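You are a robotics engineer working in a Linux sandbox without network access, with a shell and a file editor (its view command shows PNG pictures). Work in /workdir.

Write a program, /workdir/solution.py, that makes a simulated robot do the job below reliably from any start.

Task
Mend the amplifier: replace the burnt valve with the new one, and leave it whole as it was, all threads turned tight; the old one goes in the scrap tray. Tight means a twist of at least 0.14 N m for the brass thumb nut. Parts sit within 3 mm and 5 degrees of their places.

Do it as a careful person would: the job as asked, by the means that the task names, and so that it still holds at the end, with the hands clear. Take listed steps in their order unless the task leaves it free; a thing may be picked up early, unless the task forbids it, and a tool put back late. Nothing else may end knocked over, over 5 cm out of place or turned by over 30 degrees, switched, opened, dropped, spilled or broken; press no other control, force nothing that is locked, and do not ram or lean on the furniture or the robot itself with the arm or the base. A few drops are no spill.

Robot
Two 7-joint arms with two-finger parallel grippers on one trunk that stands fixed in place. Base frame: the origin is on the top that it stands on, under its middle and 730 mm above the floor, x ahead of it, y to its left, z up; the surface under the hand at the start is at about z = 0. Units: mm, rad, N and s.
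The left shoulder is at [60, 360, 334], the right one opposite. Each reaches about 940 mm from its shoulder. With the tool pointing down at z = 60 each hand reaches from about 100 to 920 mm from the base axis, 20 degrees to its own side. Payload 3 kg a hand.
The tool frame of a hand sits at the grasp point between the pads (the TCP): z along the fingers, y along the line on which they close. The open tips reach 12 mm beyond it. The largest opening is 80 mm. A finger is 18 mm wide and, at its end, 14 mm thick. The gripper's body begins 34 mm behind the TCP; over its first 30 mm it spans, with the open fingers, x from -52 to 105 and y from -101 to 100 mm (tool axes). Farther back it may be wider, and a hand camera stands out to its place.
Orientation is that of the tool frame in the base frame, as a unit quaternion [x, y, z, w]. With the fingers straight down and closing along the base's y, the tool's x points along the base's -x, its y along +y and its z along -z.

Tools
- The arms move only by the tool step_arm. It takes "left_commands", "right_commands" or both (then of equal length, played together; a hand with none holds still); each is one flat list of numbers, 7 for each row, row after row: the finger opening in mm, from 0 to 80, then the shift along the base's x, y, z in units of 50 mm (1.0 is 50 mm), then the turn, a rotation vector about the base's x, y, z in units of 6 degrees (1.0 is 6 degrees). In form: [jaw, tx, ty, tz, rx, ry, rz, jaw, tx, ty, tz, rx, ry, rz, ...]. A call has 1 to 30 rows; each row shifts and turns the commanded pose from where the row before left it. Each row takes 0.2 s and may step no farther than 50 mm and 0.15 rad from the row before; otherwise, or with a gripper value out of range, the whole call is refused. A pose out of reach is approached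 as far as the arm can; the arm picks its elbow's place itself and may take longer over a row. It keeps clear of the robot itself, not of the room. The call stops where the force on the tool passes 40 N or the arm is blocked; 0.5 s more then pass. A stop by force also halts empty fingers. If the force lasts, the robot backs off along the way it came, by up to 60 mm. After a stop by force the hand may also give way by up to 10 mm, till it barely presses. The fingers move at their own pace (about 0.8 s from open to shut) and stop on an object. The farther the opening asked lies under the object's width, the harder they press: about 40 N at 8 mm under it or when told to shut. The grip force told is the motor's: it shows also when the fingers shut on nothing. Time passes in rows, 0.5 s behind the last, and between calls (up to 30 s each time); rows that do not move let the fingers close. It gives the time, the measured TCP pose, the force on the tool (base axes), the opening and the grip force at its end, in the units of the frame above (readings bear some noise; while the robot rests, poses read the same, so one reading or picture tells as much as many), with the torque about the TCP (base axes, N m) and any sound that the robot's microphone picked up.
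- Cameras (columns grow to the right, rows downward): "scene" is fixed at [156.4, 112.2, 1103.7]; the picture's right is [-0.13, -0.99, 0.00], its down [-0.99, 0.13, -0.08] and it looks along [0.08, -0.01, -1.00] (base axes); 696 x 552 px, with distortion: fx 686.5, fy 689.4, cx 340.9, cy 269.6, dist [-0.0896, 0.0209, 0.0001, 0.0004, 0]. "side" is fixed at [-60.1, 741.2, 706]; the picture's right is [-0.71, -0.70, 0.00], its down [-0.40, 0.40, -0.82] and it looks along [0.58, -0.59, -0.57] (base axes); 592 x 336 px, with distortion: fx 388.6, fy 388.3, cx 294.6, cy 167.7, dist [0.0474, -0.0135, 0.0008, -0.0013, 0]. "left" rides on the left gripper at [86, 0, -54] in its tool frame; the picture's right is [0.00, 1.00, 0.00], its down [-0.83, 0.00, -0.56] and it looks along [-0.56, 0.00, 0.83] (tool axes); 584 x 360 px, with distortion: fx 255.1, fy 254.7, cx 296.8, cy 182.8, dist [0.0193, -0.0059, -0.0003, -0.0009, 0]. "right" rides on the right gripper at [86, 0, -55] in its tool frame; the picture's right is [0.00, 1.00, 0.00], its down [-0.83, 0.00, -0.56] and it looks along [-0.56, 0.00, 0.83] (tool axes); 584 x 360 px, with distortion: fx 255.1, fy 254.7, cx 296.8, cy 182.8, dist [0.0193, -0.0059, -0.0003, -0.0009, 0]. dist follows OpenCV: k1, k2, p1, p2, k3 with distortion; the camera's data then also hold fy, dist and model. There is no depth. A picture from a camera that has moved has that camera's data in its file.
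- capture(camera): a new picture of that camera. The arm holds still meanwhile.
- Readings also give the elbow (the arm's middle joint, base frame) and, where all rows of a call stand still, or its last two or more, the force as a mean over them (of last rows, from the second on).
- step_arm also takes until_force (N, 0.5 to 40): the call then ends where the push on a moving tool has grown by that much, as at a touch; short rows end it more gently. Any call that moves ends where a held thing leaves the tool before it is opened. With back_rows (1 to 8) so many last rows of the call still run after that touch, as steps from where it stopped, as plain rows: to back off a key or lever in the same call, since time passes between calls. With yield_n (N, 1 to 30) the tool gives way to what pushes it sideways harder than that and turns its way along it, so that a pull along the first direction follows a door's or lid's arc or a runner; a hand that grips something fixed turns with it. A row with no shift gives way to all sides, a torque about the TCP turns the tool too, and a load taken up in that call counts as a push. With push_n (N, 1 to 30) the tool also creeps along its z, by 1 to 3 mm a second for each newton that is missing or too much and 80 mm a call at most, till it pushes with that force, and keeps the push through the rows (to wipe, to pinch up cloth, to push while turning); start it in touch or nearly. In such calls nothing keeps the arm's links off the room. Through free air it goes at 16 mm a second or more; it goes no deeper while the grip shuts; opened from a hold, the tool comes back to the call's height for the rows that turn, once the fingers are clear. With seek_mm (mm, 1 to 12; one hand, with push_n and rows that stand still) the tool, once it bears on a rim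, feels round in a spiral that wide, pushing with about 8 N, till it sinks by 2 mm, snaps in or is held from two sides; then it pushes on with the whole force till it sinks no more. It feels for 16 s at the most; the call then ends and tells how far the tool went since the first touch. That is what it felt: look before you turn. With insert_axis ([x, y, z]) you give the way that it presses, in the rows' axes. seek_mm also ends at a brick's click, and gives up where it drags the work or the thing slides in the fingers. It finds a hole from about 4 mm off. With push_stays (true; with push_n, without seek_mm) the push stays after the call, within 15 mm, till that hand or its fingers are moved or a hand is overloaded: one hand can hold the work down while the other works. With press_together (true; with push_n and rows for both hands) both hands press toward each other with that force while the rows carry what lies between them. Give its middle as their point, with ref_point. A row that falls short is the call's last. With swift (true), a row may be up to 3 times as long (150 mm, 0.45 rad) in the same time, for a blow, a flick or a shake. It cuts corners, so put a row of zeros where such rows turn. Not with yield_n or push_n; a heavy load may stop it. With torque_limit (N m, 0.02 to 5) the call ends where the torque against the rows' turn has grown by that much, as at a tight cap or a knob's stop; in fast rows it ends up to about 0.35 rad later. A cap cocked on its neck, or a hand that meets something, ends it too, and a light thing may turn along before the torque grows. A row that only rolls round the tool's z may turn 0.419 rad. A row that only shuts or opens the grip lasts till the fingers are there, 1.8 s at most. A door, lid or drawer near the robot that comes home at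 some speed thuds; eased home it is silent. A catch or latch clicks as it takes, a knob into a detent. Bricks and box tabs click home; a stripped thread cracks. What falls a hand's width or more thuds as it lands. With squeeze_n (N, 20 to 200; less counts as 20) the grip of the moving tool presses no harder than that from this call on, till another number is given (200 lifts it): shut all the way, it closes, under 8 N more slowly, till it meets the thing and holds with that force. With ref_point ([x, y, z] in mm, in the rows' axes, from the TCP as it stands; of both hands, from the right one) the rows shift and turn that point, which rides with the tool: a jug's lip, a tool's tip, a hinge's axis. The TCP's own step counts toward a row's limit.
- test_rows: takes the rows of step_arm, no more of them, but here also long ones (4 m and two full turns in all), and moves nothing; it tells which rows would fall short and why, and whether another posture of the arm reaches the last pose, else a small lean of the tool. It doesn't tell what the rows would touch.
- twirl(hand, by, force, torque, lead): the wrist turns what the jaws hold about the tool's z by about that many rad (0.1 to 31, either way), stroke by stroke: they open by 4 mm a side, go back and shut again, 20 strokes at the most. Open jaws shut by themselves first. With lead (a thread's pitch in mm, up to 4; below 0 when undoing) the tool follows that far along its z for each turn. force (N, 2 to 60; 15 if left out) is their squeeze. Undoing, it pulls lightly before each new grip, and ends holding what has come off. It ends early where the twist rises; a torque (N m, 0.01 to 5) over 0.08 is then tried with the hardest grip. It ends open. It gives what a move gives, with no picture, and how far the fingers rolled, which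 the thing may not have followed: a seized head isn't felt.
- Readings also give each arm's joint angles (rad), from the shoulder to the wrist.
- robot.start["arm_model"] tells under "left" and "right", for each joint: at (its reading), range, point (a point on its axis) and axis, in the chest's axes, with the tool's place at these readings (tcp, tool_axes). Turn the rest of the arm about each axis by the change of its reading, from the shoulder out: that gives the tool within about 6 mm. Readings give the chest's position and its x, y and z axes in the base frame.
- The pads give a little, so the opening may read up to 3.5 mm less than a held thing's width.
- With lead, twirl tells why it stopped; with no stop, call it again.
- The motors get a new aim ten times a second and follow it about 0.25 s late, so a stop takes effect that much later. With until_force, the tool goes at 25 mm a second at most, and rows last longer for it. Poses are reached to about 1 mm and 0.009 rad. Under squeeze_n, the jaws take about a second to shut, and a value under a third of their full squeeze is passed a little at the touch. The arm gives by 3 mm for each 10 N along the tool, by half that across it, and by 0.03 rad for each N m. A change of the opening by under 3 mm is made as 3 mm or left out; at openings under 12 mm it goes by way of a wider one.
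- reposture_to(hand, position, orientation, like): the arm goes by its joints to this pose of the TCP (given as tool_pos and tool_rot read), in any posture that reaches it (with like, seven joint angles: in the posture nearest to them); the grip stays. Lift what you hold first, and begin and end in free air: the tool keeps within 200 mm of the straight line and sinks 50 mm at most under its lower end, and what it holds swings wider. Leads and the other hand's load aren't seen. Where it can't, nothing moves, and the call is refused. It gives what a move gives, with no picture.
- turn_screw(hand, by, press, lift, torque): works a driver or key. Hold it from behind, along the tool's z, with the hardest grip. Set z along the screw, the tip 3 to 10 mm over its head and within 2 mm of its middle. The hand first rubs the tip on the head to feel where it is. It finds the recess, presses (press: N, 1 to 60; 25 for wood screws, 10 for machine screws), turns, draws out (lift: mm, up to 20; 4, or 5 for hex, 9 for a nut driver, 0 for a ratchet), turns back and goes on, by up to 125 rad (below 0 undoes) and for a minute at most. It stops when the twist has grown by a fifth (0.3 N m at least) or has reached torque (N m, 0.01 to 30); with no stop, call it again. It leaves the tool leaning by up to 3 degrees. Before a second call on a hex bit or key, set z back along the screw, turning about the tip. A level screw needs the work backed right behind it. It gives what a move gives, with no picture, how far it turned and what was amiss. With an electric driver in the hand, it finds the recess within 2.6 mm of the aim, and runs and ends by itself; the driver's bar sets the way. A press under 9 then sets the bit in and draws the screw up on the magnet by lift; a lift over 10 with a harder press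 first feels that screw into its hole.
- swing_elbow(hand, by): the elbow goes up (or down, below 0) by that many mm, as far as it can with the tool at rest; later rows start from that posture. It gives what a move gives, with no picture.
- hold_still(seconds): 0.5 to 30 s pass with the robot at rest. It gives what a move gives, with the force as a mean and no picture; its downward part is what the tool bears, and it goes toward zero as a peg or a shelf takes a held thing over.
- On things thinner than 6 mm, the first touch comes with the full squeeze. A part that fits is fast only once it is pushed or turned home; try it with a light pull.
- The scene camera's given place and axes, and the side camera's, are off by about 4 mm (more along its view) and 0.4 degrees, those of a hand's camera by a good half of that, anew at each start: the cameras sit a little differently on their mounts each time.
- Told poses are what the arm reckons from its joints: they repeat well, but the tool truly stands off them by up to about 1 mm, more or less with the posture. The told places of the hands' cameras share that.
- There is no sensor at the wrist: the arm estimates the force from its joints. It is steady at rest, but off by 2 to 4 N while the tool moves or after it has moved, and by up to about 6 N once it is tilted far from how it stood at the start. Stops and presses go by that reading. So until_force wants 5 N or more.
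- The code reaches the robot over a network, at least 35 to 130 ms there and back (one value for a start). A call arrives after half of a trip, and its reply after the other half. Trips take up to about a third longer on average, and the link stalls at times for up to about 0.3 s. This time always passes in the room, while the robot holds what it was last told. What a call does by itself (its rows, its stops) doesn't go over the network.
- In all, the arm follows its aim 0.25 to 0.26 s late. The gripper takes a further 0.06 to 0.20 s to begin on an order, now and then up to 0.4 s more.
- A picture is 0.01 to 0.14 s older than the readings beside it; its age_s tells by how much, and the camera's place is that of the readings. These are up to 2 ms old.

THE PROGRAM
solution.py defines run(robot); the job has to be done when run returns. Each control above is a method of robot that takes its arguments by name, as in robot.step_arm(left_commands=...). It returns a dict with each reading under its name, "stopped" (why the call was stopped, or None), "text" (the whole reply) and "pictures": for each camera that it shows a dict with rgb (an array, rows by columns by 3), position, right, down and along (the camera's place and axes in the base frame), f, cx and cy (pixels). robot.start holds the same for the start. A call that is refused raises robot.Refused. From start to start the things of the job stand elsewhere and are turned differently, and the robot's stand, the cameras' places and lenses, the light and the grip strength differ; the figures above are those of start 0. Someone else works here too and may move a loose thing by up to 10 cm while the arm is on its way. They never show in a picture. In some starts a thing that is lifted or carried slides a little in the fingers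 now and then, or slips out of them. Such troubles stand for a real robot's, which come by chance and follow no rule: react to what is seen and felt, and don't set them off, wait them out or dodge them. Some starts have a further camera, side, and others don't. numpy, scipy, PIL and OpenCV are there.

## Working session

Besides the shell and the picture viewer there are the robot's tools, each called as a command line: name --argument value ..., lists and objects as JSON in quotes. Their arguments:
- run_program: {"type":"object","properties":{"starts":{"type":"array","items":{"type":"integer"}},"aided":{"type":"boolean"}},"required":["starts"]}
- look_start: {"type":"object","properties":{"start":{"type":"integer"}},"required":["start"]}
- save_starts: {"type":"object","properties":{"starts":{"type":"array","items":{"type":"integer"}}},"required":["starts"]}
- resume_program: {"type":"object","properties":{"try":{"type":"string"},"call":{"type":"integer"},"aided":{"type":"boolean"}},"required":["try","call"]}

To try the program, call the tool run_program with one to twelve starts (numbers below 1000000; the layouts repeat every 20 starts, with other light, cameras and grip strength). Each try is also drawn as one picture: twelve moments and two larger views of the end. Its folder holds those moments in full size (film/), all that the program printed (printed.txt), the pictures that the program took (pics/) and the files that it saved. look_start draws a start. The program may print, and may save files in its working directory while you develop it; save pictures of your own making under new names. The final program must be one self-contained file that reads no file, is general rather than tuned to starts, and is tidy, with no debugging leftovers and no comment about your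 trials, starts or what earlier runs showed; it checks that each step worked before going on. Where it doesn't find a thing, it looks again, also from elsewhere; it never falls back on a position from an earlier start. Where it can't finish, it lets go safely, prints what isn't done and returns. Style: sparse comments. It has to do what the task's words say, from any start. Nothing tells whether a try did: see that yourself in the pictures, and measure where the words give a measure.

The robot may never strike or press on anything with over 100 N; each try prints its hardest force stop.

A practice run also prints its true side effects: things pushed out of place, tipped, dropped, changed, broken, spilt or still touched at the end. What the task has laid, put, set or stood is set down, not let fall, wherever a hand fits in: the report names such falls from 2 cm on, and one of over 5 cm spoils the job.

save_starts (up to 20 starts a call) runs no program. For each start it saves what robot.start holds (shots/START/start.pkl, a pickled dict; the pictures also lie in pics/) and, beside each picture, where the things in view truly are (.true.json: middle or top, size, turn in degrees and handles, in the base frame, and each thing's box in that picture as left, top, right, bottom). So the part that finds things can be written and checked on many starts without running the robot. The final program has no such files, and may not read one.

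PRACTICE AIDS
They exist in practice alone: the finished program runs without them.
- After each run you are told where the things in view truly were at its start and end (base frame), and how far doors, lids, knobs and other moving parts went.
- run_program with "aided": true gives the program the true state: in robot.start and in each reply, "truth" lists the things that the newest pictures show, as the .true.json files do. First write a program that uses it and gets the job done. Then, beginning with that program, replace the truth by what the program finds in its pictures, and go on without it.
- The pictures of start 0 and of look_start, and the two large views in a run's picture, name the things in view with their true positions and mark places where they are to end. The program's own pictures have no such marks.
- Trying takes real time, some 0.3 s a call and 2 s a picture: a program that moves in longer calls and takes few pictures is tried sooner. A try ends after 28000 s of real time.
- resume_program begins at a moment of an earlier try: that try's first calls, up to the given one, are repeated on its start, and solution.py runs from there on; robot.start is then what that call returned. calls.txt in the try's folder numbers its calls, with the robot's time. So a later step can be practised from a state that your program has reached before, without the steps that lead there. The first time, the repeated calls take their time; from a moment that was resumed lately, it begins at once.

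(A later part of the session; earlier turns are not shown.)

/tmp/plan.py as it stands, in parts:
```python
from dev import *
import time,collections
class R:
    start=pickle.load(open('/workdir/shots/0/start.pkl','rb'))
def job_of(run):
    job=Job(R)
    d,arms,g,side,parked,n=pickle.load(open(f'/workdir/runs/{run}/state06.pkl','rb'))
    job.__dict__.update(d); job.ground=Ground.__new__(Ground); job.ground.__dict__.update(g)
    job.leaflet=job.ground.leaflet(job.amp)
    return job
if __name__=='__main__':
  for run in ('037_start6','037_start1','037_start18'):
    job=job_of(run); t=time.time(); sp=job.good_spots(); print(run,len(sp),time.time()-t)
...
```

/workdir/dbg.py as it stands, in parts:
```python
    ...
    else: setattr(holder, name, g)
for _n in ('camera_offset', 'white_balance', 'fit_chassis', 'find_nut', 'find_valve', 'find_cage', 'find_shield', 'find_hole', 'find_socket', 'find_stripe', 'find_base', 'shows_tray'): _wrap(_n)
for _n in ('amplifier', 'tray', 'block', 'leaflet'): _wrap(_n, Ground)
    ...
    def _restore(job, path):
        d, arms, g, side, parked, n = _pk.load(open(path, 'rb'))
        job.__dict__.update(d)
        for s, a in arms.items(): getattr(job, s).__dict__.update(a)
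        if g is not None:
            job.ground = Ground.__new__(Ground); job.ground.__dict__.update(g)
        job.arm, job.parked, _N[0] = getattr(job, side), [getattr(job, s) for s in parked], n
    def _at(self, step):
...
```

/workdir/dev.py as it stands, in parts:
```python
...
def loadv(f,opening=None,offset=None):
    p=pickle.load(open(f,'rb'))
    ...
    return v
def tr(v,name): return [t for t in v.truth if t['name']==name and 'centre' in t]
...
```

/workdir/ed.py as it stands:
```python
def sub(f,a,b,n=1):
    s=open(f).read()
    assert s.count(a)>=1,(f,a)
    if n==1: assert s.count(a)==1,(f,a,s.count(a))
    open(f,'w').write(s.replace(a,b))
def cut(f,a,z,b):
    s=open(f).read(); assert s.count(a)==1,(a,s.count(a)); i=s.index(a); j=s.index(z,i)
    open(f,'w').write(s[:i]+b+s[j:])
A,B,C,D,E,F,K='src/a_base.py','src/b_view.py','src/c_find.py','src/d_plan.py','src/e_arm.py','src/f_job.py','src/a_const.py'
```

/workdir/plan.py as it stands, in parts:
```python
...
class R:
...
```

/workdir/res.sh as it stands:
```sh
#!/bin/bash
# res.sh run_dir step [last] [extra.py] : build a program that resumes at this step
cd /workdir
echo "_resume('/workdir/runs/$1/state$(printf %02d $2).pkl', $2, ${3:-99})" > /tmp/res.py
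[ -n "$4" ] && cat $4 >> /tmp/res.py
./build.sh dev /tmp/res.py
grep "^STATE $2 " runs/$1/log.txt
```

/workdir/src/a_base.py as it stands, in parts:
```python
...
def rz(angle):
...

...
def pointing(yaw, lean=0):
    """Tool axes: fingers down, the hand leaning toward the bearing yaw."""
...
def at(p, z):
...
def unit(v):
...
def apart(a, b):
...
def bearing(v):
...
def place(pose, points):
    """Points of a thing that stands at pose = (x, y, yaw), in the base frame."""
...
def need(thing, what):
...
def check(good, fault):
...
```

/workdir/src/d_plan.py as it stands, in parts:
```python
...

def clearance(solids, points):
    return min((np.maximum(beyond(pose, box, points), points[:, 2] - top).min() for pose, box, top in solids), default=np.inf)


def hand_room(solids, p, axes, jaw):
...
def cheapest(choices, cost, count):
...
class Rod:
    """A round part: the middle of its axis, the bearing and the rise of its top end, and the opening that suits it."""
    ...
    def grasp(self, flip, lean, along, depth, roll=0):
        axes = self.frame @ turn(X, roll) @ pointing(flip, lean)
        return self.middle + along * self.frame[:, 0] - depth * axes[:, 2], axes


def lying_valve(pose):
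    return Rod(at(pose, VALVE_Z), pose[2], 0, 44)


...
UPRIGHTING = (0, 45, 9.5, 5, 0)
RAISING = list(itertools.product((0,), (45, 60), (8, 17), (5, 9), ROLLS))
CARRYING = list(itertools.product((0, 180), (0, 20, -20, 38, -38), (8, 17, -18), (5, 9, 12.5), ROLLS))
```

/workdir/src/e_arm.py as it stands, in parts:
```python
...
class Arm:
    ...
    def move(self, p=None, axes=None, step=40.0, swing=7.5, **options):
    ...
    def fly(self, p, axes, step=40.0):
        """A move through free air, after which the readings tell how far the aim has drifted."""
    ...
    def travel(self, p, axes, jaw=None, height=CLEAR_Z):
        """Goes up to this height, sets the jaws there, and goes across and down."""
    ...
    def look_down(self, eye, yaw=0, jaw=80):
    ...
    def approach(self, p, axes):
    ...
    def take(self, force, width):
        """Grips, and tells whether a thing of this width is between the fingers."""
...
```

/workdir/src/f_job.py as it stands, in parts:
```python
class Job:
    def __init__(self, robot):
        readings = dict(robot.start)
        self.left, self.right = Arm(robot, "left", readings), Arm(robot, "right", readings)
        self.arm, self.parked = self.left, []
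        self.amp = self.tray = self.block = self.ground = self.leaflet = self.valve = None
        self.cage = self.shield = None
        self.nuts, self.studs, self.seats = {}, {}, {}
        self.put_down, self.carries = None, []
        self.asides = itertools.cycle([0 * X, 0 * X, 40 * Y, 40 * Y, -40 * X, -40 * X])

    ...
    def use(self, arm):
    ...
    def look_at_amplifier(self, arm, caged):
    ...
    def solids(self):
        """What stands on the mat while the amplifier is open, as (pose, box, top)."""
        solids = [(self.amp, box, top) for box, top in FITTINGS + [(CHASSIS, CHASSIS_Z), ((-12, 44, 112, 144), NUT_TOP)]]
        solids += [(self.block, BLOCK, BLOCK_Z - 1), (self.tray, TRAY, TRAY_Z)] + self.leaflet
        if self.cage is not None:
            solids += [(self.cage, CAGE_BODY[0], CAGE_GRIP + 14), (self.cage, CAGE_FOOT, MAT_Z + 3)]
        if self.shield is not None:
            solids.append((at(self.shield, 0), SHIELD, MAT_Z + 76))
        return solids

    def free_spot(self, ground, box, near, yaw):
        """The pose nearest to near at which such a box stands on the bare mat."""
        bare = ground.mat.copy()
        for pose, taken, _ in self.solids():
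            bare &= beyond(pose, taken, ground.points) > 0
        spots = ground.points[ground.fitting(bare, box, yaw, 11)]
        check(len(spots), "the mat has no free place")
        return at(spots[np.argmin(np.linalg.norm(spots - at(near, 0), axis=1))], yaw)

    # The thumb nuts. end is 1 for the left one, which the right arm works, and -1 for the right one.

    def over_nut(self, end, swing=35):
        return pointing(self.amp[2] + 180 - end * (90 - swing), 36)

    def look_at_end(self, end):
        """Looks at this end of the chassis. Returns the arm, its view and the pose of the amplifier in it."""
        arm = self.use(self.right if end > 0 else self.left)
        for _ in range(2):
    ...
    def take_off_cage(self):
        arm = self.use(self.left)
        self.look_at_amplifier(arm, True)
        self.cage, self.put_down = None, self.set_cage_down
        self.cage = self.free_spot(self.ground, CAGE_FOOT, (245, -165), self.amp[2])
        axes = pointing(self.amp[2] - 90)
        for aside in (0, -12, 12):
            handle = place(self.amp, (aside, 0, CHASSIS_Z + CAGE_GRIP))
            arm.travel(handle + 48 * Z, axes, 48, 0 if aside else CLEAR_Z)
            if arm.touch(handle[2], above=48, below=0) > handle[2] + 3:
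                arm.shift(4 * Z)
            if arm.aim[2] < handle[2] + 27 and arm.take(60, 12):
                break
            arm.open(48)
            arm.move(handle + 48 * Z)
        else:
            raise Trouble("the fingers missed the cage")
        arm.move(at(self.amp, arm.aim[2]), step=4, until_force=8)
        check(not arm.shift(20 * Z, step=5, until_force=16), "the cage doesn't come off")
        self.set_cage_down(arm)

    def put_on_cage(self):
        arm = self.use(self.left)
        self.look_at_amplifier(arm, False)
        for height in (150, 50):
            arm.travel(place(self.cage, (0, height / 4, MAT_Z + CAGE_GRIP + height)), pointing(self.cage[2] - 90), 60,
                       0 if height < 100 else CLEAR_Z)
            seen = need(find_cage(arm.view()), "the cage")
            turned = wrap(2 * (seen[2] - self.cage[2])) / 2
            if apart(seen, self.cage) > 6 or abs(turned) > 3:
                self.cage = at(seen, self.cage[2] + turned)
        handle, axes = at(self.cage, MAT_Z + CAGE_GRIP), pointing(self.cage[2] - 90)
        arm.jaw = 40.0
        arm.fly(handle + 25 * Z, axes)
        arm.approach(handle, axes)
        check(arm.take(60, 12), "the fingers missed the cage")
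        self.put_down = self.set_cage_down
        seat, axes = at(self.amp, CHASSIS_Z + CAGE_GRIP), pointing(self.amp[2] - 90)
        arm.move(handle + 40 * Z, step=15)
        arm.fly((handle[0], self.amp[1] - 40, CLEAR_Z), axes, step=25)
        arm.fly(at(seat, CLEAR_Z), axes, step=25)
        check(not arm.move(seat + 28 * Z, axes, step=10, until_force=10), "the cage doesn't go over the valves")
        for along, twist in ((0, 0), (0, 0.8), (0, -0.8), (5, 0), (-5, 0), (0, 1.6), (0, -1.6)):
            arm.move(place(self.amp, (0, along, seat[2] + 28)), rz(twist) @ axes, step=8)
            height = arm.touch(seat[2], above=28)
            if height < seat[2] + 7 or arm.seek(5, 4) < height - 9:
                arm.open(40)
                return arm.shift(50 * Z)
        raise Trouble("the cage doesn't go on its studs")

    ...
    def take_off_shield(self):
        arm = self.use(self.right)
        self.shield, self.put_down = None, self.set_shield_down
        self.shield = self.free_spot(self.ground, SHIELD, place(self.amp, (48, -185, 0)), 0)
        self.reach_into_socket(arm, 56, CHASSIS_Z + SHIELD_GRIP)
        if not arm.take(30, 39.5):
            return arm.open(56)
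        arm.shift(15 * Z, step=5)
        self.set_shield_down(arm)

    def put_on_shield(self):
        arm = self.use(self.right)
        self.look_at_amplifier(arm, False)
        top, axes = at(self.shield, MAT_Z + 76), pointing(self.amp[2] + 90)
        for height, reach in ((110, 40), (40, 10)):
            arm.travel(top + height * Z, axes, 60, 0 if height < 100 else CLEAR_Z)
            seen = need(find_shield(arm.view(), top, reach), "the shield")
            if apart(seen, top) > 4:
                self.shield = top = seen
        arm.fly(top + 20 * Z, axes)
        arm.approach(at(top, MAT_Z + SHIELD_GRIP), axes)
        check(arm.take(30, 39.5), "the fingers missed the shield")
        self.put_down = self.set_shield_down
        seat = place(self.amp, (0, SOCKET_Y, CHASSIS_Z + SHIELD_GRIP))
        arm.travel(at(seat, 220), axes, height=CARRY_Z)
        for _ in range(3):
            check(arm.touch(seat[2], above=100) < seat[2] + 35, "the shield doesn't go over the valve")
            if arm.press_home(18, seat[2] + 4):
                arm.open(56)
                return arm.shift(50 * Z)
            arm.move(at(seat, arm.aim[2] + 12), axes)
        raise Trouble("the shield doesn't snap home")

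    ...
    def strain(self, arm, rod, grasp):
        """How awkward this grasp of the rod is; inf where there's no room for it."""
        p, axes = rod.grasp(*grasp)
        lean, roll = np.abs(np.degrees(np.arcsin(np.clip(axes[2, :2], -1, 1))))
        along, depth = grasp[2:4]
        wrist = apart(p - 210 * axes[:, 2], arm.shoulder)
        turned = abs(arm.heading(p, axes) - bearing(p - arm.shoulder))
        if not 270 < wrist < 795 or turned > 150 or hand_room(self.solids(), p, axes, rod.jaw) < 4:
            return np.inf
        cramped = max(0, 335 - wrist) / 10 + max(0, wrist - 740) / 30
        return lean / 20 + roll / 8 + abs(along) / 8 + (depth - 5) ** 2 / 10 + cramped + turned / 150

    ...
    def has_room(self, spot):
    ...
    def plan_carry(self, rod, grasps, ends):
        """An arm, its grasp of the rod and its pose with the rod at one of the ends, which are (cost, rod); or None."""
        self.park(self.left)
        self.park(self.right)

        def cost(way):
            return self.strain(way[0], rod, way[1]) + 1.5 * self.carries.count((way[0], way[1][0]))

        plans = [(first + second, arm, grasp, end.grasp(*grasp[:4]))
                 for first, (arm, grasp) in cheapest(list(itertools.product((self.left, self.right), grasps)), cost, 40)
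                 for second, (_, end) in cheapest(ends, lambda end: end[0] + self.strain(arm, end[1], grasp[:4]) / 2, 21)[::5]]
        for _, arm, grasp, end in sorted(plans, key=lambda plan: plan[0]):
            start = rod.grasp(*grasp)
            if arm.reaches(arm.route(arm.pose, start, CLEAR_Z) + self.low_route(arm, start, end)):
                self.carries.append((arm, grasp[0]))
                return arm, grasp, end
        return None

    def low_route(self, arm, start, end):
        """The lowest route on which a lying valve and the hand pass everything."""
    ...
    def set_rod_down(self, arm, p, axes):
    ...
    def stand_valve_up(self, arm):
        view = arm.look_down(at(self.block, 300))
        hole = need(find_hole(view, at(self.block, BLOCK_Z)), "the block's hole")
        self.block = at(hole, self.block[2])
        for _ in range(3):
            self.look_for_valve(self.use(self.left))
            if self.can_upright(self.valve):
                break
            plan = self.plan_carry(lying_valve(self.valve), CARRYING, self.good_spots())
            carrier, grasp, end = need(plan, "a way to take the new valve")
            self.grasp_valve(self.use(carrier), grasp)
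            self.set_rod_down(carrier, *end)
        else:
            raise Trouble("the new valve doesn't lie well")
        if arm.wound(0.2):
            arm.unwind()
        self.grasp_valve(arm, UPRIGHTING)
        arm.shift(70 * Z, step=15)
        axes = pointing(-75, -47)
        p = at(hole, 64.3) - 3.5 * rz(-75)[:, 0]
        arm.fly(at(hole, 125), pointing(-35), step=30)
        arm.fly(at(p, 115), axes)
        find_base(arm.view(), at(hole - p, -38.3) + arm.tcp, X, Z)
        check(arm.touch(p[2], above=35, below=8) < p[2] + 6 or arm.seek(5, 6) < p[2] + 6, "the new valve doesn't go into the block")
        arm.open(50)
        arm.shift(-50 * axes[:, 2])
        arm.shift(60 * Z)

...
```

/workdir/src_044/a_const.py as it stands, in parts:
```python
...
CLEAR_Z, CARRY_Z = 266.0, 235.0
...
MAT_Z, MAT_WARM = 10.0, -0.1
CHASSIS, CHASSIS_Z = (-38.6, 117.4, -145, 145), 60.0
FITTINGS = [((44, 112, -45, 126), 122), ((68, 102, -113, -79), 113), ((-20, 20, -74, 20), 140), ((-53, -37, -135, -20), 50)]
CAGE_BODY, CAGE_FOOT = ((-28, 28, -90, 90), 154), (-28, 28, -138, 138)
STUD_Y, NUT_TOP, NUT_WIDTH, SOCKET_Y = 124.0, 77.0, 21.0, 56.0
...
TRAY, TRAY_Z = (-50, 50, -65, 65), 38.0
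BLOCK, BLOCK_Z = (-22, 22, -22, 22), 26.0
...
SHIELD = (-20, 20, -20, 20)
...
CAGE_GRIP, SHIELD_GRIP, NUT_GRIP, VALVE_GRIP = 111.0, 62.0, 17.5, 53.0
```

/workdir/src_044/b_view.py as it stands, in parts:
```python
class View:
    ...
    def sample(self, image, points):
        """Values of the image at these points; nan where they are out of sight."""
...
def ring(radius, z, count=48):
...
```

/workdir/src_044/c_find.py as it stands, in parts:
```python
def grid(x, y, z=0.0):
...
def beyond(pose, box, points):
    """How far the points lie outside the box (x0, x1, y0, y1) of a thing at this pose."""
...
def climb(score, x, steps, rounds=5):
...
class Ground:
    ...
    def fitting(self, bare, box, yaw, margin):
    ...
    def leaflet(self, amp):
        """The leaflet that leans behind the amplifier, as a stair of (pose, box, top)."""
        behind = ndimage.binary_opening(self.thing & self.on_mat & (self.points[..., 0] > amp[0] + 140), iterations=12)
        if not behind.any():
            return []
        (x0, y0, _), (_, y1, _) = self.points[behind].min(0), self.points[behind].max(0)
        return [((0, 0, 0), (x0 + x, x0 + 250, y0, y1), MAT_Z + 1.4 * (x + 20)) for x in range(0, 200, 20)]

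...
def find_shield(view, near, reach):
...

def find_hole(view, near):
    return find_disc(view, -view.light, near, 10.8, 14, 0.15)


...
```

View /workdir/v/m.png

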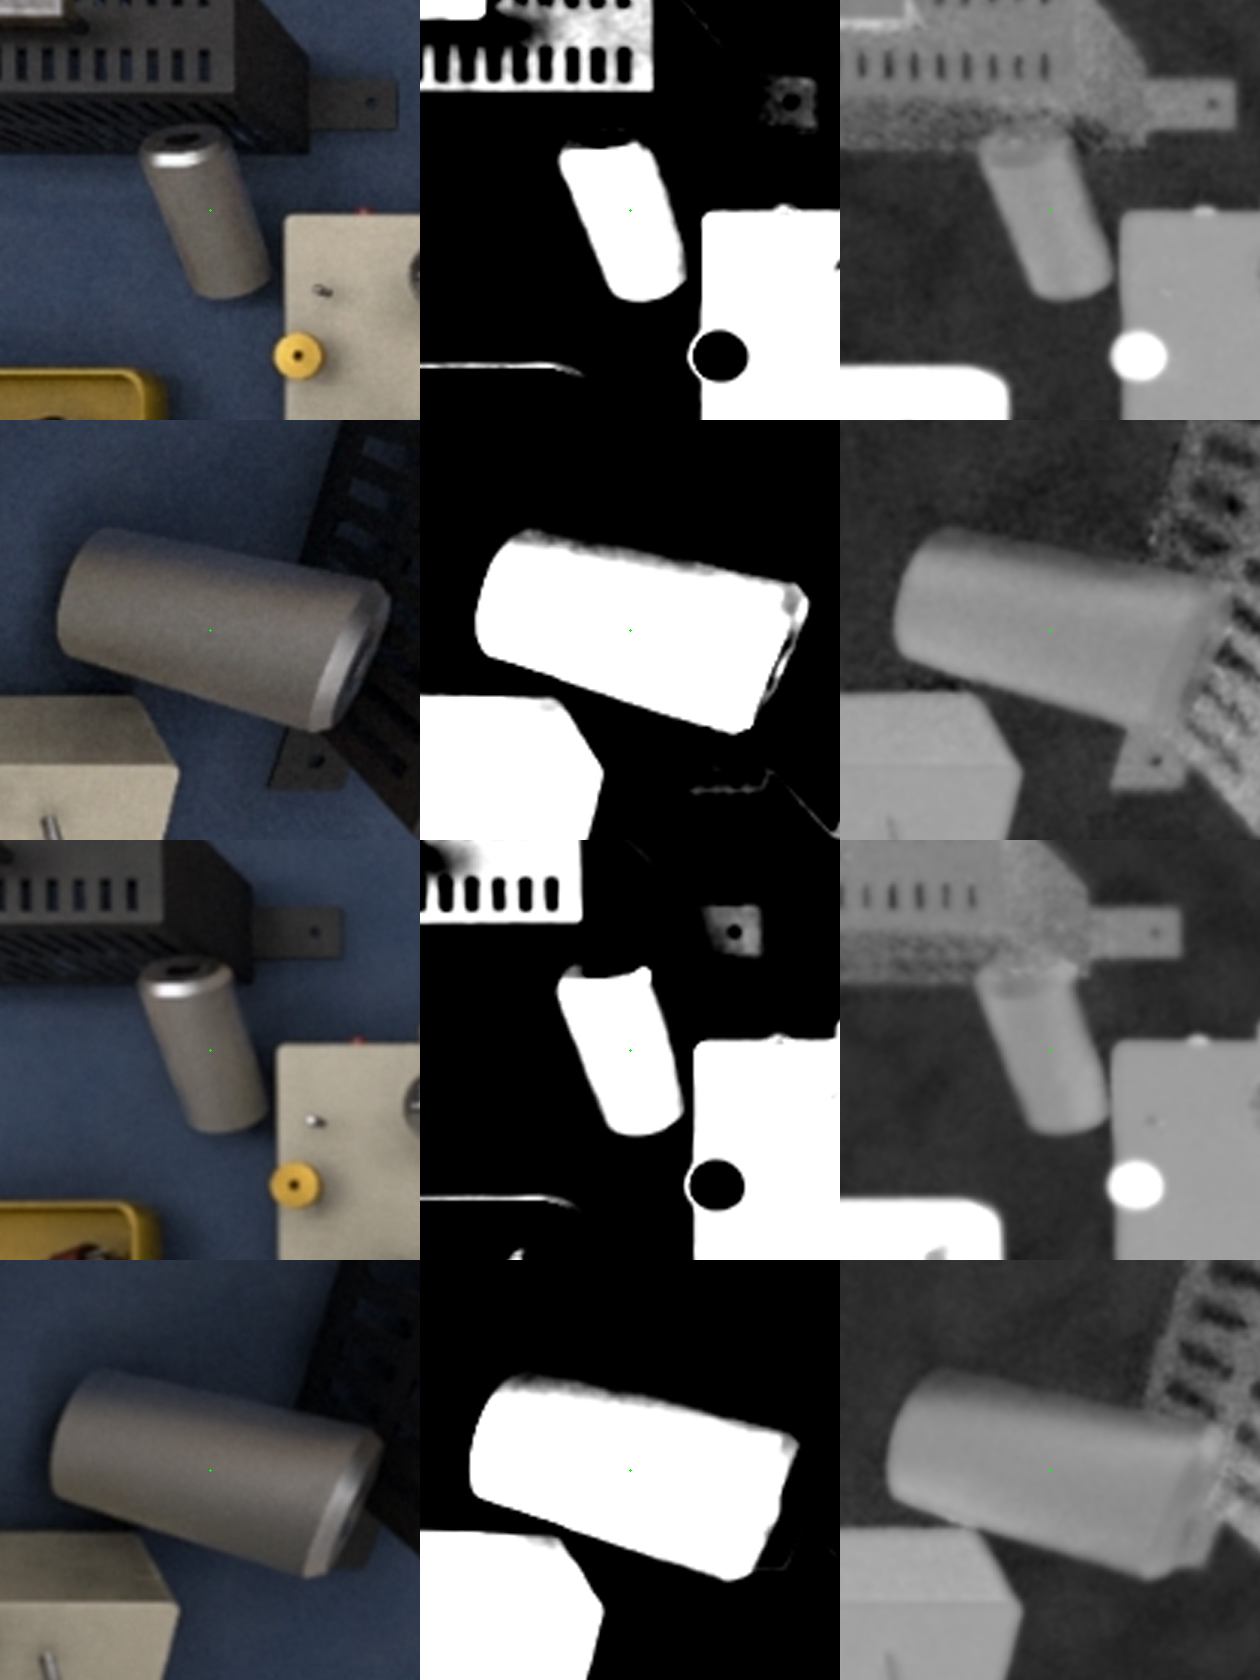

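```bash
cd /workdir && python - <<'E'
from ed import *
sub(C,'''def find_hole(view, near):''','''def find_can(views, points):
    """The shield as (x, y, z, yaw, rise) however it stands or lies, from its outline around one of these points."""
    steels = [np.clip((0.2 - np.abs(view.warm - 0.03)) / 0.1, 0, 1)
              * np.clip((view.grey / np.median(view.grey[view.warm < MAT_WARM]) - 0.7) / 0.3, 0, 1) for view in views]

    def outline(gap):
        ends = [(38 * s, 19 * np.sin(a), 19 * s * np.cos(a), s * gap) for s in (1, -1) for a in np.radians([-45, -15, 15, 45])]
        return ends + [(t, s * (20 + gap), 0, 0) for t in (-30, -18, -6, 6, 18, 30) for s in (1, -1)]

    inner, outer = (np.concatenate([outline(gap) for gap in gaps]) for gaps in ((-1.5, -5, -14), (1.5, 5)))

    def score(poses):
        yaw, rise = np.radians(poses[:, 3:].T)
        along, total = np.stack([np.cos(yaw) * np.cos(rise), np.sin(yaw) * np.cos(rise), np.sin(rise)], 1), 0
        for view, steel in zip(views, steels):
            sight = unit(view.eye - poses[:, :3])
            across = unit(np.cross(along, sight))
            bulge = np.cross(along, across) * np.sign((along * sight).sum(1, keepdims=True))
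            frame = np.stack([along, across, bulge, np.cross(sight, across)], 1)
            a, b = (np.nan_to_num(view.sample(steel, poses[:, None, :3] + spots @ frame), nan=0.5) for spots in (inner, outer))
            total = total + (a.mean(1) - b.mean(1)) / len(views)
        return total

    points = points[np.all([view.sample(steel, points) > 0.5 for view, steel in zip(views, steels)], 0)]
    trials = np.array([(x, y, z, yaw, rise) for x, y, _ in points for yaw in range(0, 360, 20)
                       for z, rise in ((30, 0), (44, 25), (52, 50), (48, 90))])
    if not len(trials):
        return None
    pose, fit = climb(score, trials[np.argmax(score(trials))], (3, 3, 3, 6, 6), 4)
    return pose if fit > 0.5 else None


def find_hole(view, near):''')
sub(D,'''def clearance(solids, points):
    return min((np.maximum(beyond(pose, box, points), points[:, 2] - top).min() for pose, box, top in solids), default=np.inf)
''','''def gaps(solids, points):
    return np.min([np.maximum(beyond(pose, box, points), points[..., 2] - top) for pose, box, top in solids], 0)


def clearance(solids, points):
    return gaps(solids, points).min() if solids else np.inf
''')
sub(C,"for gap in gaps]) for gaps in ((-1.5","for gap in widths]) for widths in ((-1.5")
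sub(F,'''        bare = ground.mat.copy()
        for pose, taken, _ in self.solids():
            bare &= beyond(pose, taken, ground.points) > 0
''','''        bare = ground.mat & (gaps(self.solids(), ground.points) > 0)
''')
E
cat > t_can.py <<'E'
from plan import *
for run,fs in (('044_start25',['p0292*','p0295*']),('044_start25',['p0302*','p0297*']),('044_start100',['p0319*','p0322*']),('044_start25',['p0282*','p0285*'])):
    job=job_of(run); near=job.shield; job.shield=None
    vs=[loadv(glob.glob(f'runs/{run}/'+f)[0]) for f in fs]
    span=np.arange(-150,151,10.); pts=(at(near,45)+grid(span,span)); pts=pts[gaps(job.solids(),pts)>5]
    t=time.time(); print(find_can(vs,pts), tr(vs[0],'valve shield')[0], time.time()-t)
E
python t_can.py
```

```text
[ 312.75 -112.25   50.88  179.25   41.  ] {'name': 'valve shield', 'centre': [311.0, -111.0, 50.0], 'size': [40.0, 40.0, 76.0], 'yaw': -92.0, 'tilt': 49, 'foot_top_z': [10.0, 91.0]} 0.8783600330352783
[ 312.   -112.25   52.38  179.25   41.  ] {'name': 'valve shield', 'centre': [311.0, -111.0, 50.0], 'size': [40.0, 40.0, 76.0], 'yaw': -92.0, 'tilt': 49, 'foot_top_z': [10.0, 91.0]} 0.8248770236968994
[316.12 -58.62  50.75 179.25  39.25] {'name': 'valve shield', 'centre': [313.0, -58.0, 49.0], 'size': [40.0, 40.0, 76.0], 'yaw': -91.0, 'tilt': 51, 'foot_top_z': [10.0, 89.0]} 0.4483978748321533
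[ 402.   -113.     59.25  -22.5    90.  ] {'name': 'valve shield', 'centre': [402.0, -109.0, 48.0], 'size': [40.0, 40.0, 76.0], 'yaw': -90.0, 'tilt': 0, 'foot_top_z': [10.0, 86.0]} 0.692206859588623
```

```bash
cd /workdir && python - <<'E'
from ed import *
sub(D,'''        return self.middle + along * self.frame[:, 0] - depth * axes[:, 2], axes
''','''        return self.middle + along * self.frame[:, 0] - depth * axes[:, 2], axes

    def fits_palm(self, p, axes):
        ends = np.concatenate([ring(self.jaw / 2 - 7, z, 12)[:, 0] for z in (-38, 38)])[:, ::-1]
        return ((self.middle + ends @ self.frame.T - p) @ axes[:, 2]).min() > -32
''')
sub(D,"(45, 60), (8, 17), (5, 9)","(45, 60), (17, 24), (5, 9)")
sub(F,"if not 270 < wrist < 795 or turned > 150 or hand_room(self.solids(), p, axes, rod.jaw) < 4:",
      "if not (270 < wrist < 795 and turned < 150 and rod.fits_palm(p, axes) and hand_room(self.solids(), p, axes, rod.jaw) > 4):")
cut(F,"        solids += [(self.block, BLOCK","    def free_spot",'''        solids += [(self.block, BLOCK, BLOCK_Z - 1), (self.tray, TRAY, TRAY_Z)] + self.leaflet
        return solids + [solid for part in self.set_aside.values() for solid in part]

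''')
sub(F,"self.nuts, self.studs, self.seats = {}, {}, {}","self.nuts, self.studs, self.seats, self.set_aside = {}, {}, {}, {}")
sub(F,'''        self.cage, self.put_down = None, self.set_cage_down
        self.cage = self.free_spot(self.ground, CAGE_FOOT, (245, -165), self.amp[2])
''','''        self.put_down = self.set_cage_down
        if self.cage is None:
            self.cage = self.free_spot(CAGE_FOOT, (245, -165), self.amp[2])
            self.set_aside["cage"] = [(self.cage, CAGE_BODY[0], CAGE_BODY[1] - CHASSIS_Z + MAT_Z),
                                      (self.cage, HANDLE, CAGE_GRIP + 14), (self.cage, CAGE_FOOT, MAT_Z + 3)]
''')
sub(K,"CAGE_BODY, CAGE_FOOT = ((-28, 28, -90, 90), 154), (-28, 28, -138, 138)","CAGE_BODY, CAGE_FOOT, HANDLE = ((-28, 28, -90, 90), 154), (-28, 28, -138, 138), (-7, 7, -36, 36)")
sub(F,'''        self.shield, self.put_down = None, self.set_shield_down
        self.shield = self.free_spot(self.ground, SHIELD, place(self.amp, (48, -185, 0)), 0)
''','''        self.put_down = self.set_shield_down
        if self.shield is None:
            self.shield = self.free_spot(SHIELD, place(self.amp, (48, -185, 0)), 0)
            self.set_aside["shield"] = [(self.shield, SHIELD, MAT_Z + 76)]
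''')
cut(F,"    def free_spot","    # The thumb nuts",'''    def free_spot(self, box, near, yaw):
        """The pose nearest to near at which such a box stands on the bare mat."""
        ground = self.ground
        spots = ground.points[ground.fitting(ground.mat & (gaps(self.solids(), ground.points) > 0), box, yaw, 11)]
        check(len(spots), "the mat has no free place")
        return at(spots[np.argmin(np.linalg.norm(spots - at(near, 0), axis=1))], yaw)

''')
cut(F,"    def put_on_shield(self):","        self.put_down = self.set_shield_down\n        seat =",'''    def look_for_shield(self, arm):
        """The shield as a rod, however it stands or lies."""
        span = np.arange(-150, 151, 10)
        for reach in (1, 0.3):
            points = at(self.shield, 45) + reach * grid(span, span)
            eye = at(self.shield, 220 + 130 * reach) + 30 * X + next(self.asides)
            views = [arm.look_down(eye + side * Y) for side in (-70, 70)]
            pose = need(find_can(views, points[gaps(self.solids(), points) > 5]), "the shield")
            self.shield = at(pose, 0)
        if abs(pose[4]) < 70:
            for side in (1, -1):
                arm.look_down(at(pose, 280) + side * 120 * rz(pose[3])[:, 0])
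        return Rod(pose[:3], pose[3], pose[4], 54)

    def stand_shield_up(self, arm):
        """Finds the shield anew. If it has fallen, stands it up, or first lays it where that can be done."""
        points = self.ground.points[::18, ::18].reshape(-1, 3)
        spots = [at(p, yaw) for p in points if apart(p, self.tray) < 220 for yaw in range(0, 360, 45) if self.has_room(at(p, yaw))]
        standing = [(apart(spot, self.tray) / 100, Rod(at(spot, MAT_Z + 38), spot[2], 90, 54)) for spot in spots
                    if self.strain(arm, Rod(at(spot, MAT_Z + 38), self.amp[2] + 90, 90, 70), (0, 90, 24, 0)) < 6]
        lying = cheapest([Rod(at(spot, MAT_Z + 20), spot[2], 0, 54) for spot in spots],
                         lambda rod: self.strain(arm, rod, RAISING[0]), 60)
        for _ in range(4):
            shield = self.look_for_shield(self.use(arm))
            if shield.frame[2, 0] > 0.94:
                return
            plan = self.plan_carry(shield, RAISING, standing) or self.plan_carry(shield, CARRYING, lying)
            carrier, grasp, end = need(plan, "a way to take the shield")
            p, axes = shield.grasp(*grasp)
            self.use(carrier).travel(p + 50 * Z, axes, shield.jaw)
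            carrier.approach(p, axes)
            self.put_down = lambda arm: self.set_rod_down(arm, p, axes)
            check(carrier.take(30, 39.5), "the fingers missed the shield")
            carrier.move(at(p, 170), step=15)
            self.set_rod_down(carrier, *end.grasp(*grasp[:4]))
            self.shield = at(end.middle, 0)

    def take_shield(self, arm, axes):
        for height in (110, 40):
            top = at(self.shield, MAT_Z + 76)
            arm.travel(top + height * Z, axes, 60, 0 if height < 100 else CLEAR_Z)
            seen = need(find_shield(arm.view(), top, 10), "the shield")
            check(apart(seen, top) < 12, "the shield has moved")
            if apart(seen, top) > 4:
                self.shield = at(seen, 0)
        arm.fly(at(self.shield, MAT_Z + 96), axes)
        arm.approach(at(self.shield, MAT_Z + SHIELD_GRIP), axes)
        check(arm.take(30, 39.5), "the fingers missed the shield")

    def put_on_shield(self):
        arm, axes = self.use(self.right), pointing(self.amp[2] + 90)
        if not self.set_aside.pop("shield", None):
            self.stand_shield_up(arm)
        self.look_at_amplifier(arm, False)
        self.take_shield(arm, axes)
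''')
sub(F,'''"""An arm, its grasp of the rod and its pose with the rod at one of the ends, which are (cost, rod); or None."""''','''"""An arm, its grasp of the rod, and to which of the ends, given as (cost, rod), it can carry that; or None."""''')
sub(F,"plans = [(first + second, arm, grasp, end.grasp(*grasp[:4]))","plans = [(first + second, arm, grasp, end)")
sub(F,"self.low_route(arm, start, end)):","self.low_route(arm, start, end.grasp(*grasp[:4]))):")
sub(F,"self.set_rod_down(carrier, *end)","self.set_rod_down(carrier, *end.grasp(*grasp[:4]))")
sub('dbg.py',"'find_hole', ","'find_hole', 'find_can', ")
sub('dbg.py',"        job.__dict__.update(d)\n","""        job.__dict__.update(d)
        if 'set_aside' not in d:
            if job.cage is not None: job.set_aside['cage'] = [(job.cage, CAGE_BODY[0], 104), (job.cage, HANDLE, 125), (job.cage, CAGE_FOOT, 13)]
            if job.shield is not None: job.set_aside['shield'] = [(job.shield, SHIELD, 86)]
""")
sub('plan.py',"    job.leaflet=","""    job.set_aside={'cage':[(job.cage, CAGE_BODY[0], 104), (job.cage, HANDLE, 125), (job.cage, CAGE_FOOT, 13)],'shield':[(job.shield, SHIELD, 86)]}
    job.leaflet=""")
E
cat > t_pl.py <<'E'
from plan import *
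for run in ('044_start25','044_start100','044_start103'):
    self=job_of(run); self.set_aside.pop('shield'); arm=self.right; t=time.time()
    points = self.ground.points[::18, ::18].reshape(-1, 3)
    spots = [at(p, yaw) for p in points if apart(p, self.tray) < 220 for yaw in range(0, 360, 45) if self.has_room(at(p, yaw))]
    standing = [(apart(spot, self.tray) / 100, Rod(at(spot, MAT_Z + 38), spot[2], 90, 54)) for spot in spots
                    if self.strain(arm, Rod(at(spot, MAT_Z + 38), self.amp[2] + 90, 90, 70), (0, 90, 24, 0)) < 6]
    lying = cheapest([Rod(at(spot, MAT_Z + 20), spot[2], 0, 54) for spot in spots], lambda rod: self.strain(arm, rod, RAISING[0]), 60)
    print(run,len(spots),len(standing),len(lying),time.time()-t)
    print(sorted({(int(r.middle[0]),int(r.middle[1]-self.amp[1])) for _,r in standing}))
    print([(round(c,1),int(r.middle[0]),int(r.middle[1]-self.amp[1]),round(bearing(r.frame[:,0]))) for c,r in lying[:30]])
    print([(round(c,1),int(e[1].middle[0]),int(e[1].middle[1]-self.amp[1]),round(bearing(e[1].frame[:,1])-90)) for c,e in cheapest(standing,lambda e:e[0]+self.strain(arm,e[1],RAISING[0])/2,10)])
E
python t_pl.py; ./res.sh 044_start25 7 8
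```

```text
044_start25 80 10 15 1.0255720615386963
[(532, -278), (568, -278)]
[(np.float64(4.4), 604, -350, 0), (np.float64(4.4), 568, -350, 0), (np.float64(4.7), 640, -314, -45), (np.float64(4.7), 604, -314, -45), (np.float64(4.8), 568, -314, -45), (np.float64(4.8), 640, -278, -45), (np.float64(4.8), 604, -278, -45), (np.float64(4.8), 568, -278, -45), (np.float64(5.0), 640, -314, -90), (np.float64(5.0), 604, -314, -90), (np.float64(5.0), 568, -314, -90), (np.float64(5.1), 640, -278, -90), (np.float64(5.1), 604, -278, -90), (np.float64(5.3), 640, -314, -135), (np.float64(5.4), 640, -278, -135)]
[(np.float64(3.4), 532, -278, 90), (np.float64(3.7), 568, -278, 90)]
044_start100 78 44 15 1.0162110328674316
[(388, -184), (424, -184), (532, -328), (532, -292), (568, -328), (568, -292), (604, -328), (604, -292), (640, -292)]
[(np.float64(4.5), 604, -364, 0), (np.float64(4.5), 568, -364, 0), (np.float64(4.5), 604, -328, 0), (np.float64(4.5), 568, -328, 0), (np.float64(4.8), 604, -328, -45), (np.float64(4.8), 568, -328, -45), (np.float64(4.8), 604, -292, -45), (np.float64(4.8), 568, -292, -45), (np.float64(5.1), 640, -328, -90), (np.float64(5.1), 604, -328, -90), (np.float64(5.1), 640, -364, 0), (np.float64(5.1), 568, -328, -90), (np.float64(5.1), 640, -292, -90), (np.float64(5.1), 604, -292, -90), (np.float64(5.3), 640, -328, 0)]
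[(np.float64(3.4), 532, -292, 90), (np.float64(3.4), 532, -328, 90), (np.float64(3.6), 568, -328, 45), (np.float64(3.7), 568, -292, 90), (np.float64(3.8), 568, -328, 90), (np.float64(3.9), 568, -292, -225), (np.float64(3.9), 604, -292, 45), (np.float64(3.9), 568, -328, -225), (np.float64(4.0), 604, -328, 45), (np.float64(4.1), 604, -292, 90)]
044_start103 44 0 6 0.8909237384796143
[]
[(np.float64(4.4), 280, -371, 0), (np.float64(4.7), 604, -299, -45), (np.float64(4.7), 568, -299, -45), (np.float64(5.0), 604, -299, -90), (np.float64(5.0), 568, -299, -90), (np.float64(10.2), 316, -335, -90)]
[]
1475 solution.py
STATE 7 call 275
```

```bash
cd /workdir && python - <<'E'
from ed import *
sub(C,'''        (x0, y0, _), (_, y1, _) = self.points[behind].min(0), self.points[behind].max(0)
''','''        x, y, _ = self.points[behind].T
        x0, foot = x.min(), y[x < x.min() + 50]
        y0, y1 = foot.min(), foot.max()
''')
sub(F,"self.ground.points[::18, ::18]","self.ground.points[::14, ::14]")
E
sed -i 's/::18, ::18/::14, ::14/' t_pl.py; python t_pl.py | cut -c1-400; python - <<'E'
from plan import *
for r in sorted(glob.glob('runs/044*'))+sorted(glob.glob('runs/037*')):
    try: j=job_of(r[5:])
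    except Exception as e: continue
    b=j.leaflet[0][1]; print(r[5:],b[0],round(b[2]-j.amp[1]),round(b[3]-j.amp[1]),end=' | ')
E
./res.sh 044_start25 7 8
```

```text
044_start25 112 20 24 1.8919310569763184
[(548, -282), (576, -282), (604, -282)]
[(np.float64(4.4), 548, -366, 0), (np.float64(4.4), 604, -338, 0), (np.float64(4.4), 576, -338, 0), (np.float64(4.4), 548, -338, 0), (np.float64(4.7), 632, -338, 0), (np.float64(4.7), 576, -338, -45), (np.float64(4.7), 632, -310, -45), (np.float64(4.7), 604, -310, -45), (np.float64(4.8), 576, -310, -45), (np.float64(4.8), 632, -282, -45), (np.float64(4.8), 604, -282, -45), (np.float64(4.8), 576, -
[(np.float64(3.5), 548, -282, 90), (np.float64(3.8), 576, -282, 90), (np.float64(3.9), 604, -282, 45), (np.float64(4.1), 604, -282, 90)]
044_start100 148 80 36 2.0171024799346924
[(548, -332), (548, -304), (548, -276), (576, -332), (576, -304), (576, -276), (604, -332), (604, -304), (604, -276), (632, -304)]
[(np.float64(4.5), 604, -360, 0), (np.float64(4.5), 576, -360, 0), (np.float64(4.5), 548, -360, 0), (np.float64(4.5), 604, -332, 0), (np.float64(4.5), 576, -332, 0), (np.float64(4.5), 548, -332, 0), (np.float64(4.8), 632, -332, -45), (np.float64(4.8), 604, -332, -45), (np.float64(4.8), 576, -332, -45), (np.float64(4.8), 548, -332, -45), (np.float64(4.8), 632, -304, -45), (np.float64(4.8), 604, -30
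[(np.float64(3.4), 548, -304, 45), (np.float64(3.5), 548, -332, 45), (np.float64(3.5), 548, -276, 90), (np.float64(3.5), 548, -304, 90), (np.float64(3.6), 548, -332, 90), (np.float64(3.7), 576, -304, 45), (np.float64(3.7), 548, -304, -225), (np.float64(3.7), 576, -332, 45), (np.float64(3.8), 548, -332, -225), (np.float64(3.8), 576, -276, 90)]
044_start103 104 0 13 1.8380179405212402
[]
[(np.float64(4.4), 268, -371, 0), (np.float64(4.7), 576, -315, -45), (np.float64(4.7), 548, -315, -45), (np.float64(4.7), 632, -287, -45), (np.float64(4.7), 604, -287, -45), (np.float64(4.7), 576, -287, -45), (np.float64(4.7), 548, -287, -45), (np.float64(5.0), 548, -315, -90), (np.float64(5.0), 632, -287, -90), (np.float64(5.0), 604, -287, -90), (np.float64(5.3), 632, -287, -135), (np.float64(9.1
[]
044_start100 506.0 -212 212 | 044_start103 506.0 -220 210 | 044_start104 508.0 -214 208 | 044_start107 506.0 -213 211 | 044_start109 508.0 -210 212 | 044_start111 506.0 -214 210 | 044_start114 508.0 -213 211 | 044_start21 506.0 -213 211 | 044_start22 508.0 -215 211 | 044_start25 508.0 -214 212 | 044_start27 506.0 -213 209 | 044_start39 506.0 -213 211 | 037_start1 506.0 -213 213 | 037_start10 506.0 -214 212 | 037_start12 508.0 -213 211 | 037_start13 506.0 -215 209 | 037_start15 506.0 -212 210 | 037_start16 506.0 -215 209 | 037_start18 506.0 -211 209 | 037_start19 506.0 -215 209 | 037_start2 508.0 -213 209 | 037_start5 506.0 -214 210 | 037_start6 506.0 -220 212 | 037_start8 506.0 -220 210 | 1477 solution.py
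STATE 7 call 275
```

resume_program --try "044_start25" --call 275 --aided true

```text
start 25: the program ran to its end; ended at 524 s after 80 calls; force stops 1, the hardest at 40 N; side effects: none; picture: runs/045_start25/film.png
truly, at the start (base frame, mm): valve cage middle [352.0, 75.0, 117.0], turned -90.0 degrees; new valve middle [255.0, 154.0, 25.0], turned 155.0 degrees; output valve middle [352.0, 75.0, 93.0], turned -90.0 degrees; rectifier valve middle [352.0, 19.0, 90.0], turned -90.0 degrees; valve shield middle [352.0, 131.0, 98.0], turned -90.0 degrees; brass thumb nut middle [352.0, 199.0, 70.0], turned -90.0 degrees; brass thumb nut middle [352.0, -49.0, 70.0], turned -90.0 degrees; scrap tray top [439.0, -215.0, 14.0], turned -90.0 degrees; leaflet middle [604.0, 75.0, 143.0], turned -90.0 degrees; amplifier chassis middle [385.0, 75.0, 66.0], turned -90.0 degrees; blue job board middle [440.0, 75.0, 13.0], turned -90.0 degrees; scrap tray middle [439.0, -215.0, 24.0], turned -90.0 degrees
truly, at the end (base frame, mm): valve cage middle [244.0, -165.0, 67.0], turned -90.0 degrees; new valve middle [353.0, 130.0, 87.0], turned -91.0 degrees; output valve middle [353.0, 75.0, 93.0], turned -90.0 degrees; rectifier valve middle [353.0, 19.0, 90.0], turned -90.0 degrees; valve shield middle [549.0, -293.0, 30.0], turned 89.0 degrees; brass thumb nut middle [385.0, 208.0, 67.0], turned 33.0 degrees; brass thumb nut middle [384.0, -58.0, 67.0], turned 101.0 degrees; burnt valve middle [436.0, -223.0, 28.0], turned -156.0 degrees; scrap tray top [439.0, -215.0, 14.0], turned -90.0 degrees
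! 287 ['put_on_shield', 'take_shield'] the shield wasn't found
! 332 ['put_on_shield', 'stand_shield_up'] the right arm was stopped
! 334 ['recover', 'check'] the right arm was stopped
! 335 ['put_on_shield', 'stand_shield_up'] the right arm was stopped
! 338 ['put_on_shield', 'stand_shield_up'] the right arm was stopped
! 341 ['put_on_shield', 'stand_shield_up'] the right arm was stopped
! 343 ['recover', 'check'] the right arm was stopped
! 344 ['put_on_shield', 'stand_shield_up'] the right arm was stopped
! 346 ['recover', 'check'] the right arm was stopped
! 347 ['put_on_shield', 'stand_shield_up'] the right arm was stopped
! 349 ['recover', 'check'] the right arm was stopped
! 350 ['put_on_shield', 'stand_shield_up'] the right arm was stopped
! 352 ['recover', 'check'] the right arm was stopped
Stopped because the right arm was stopped. Not done: put on the shield
```

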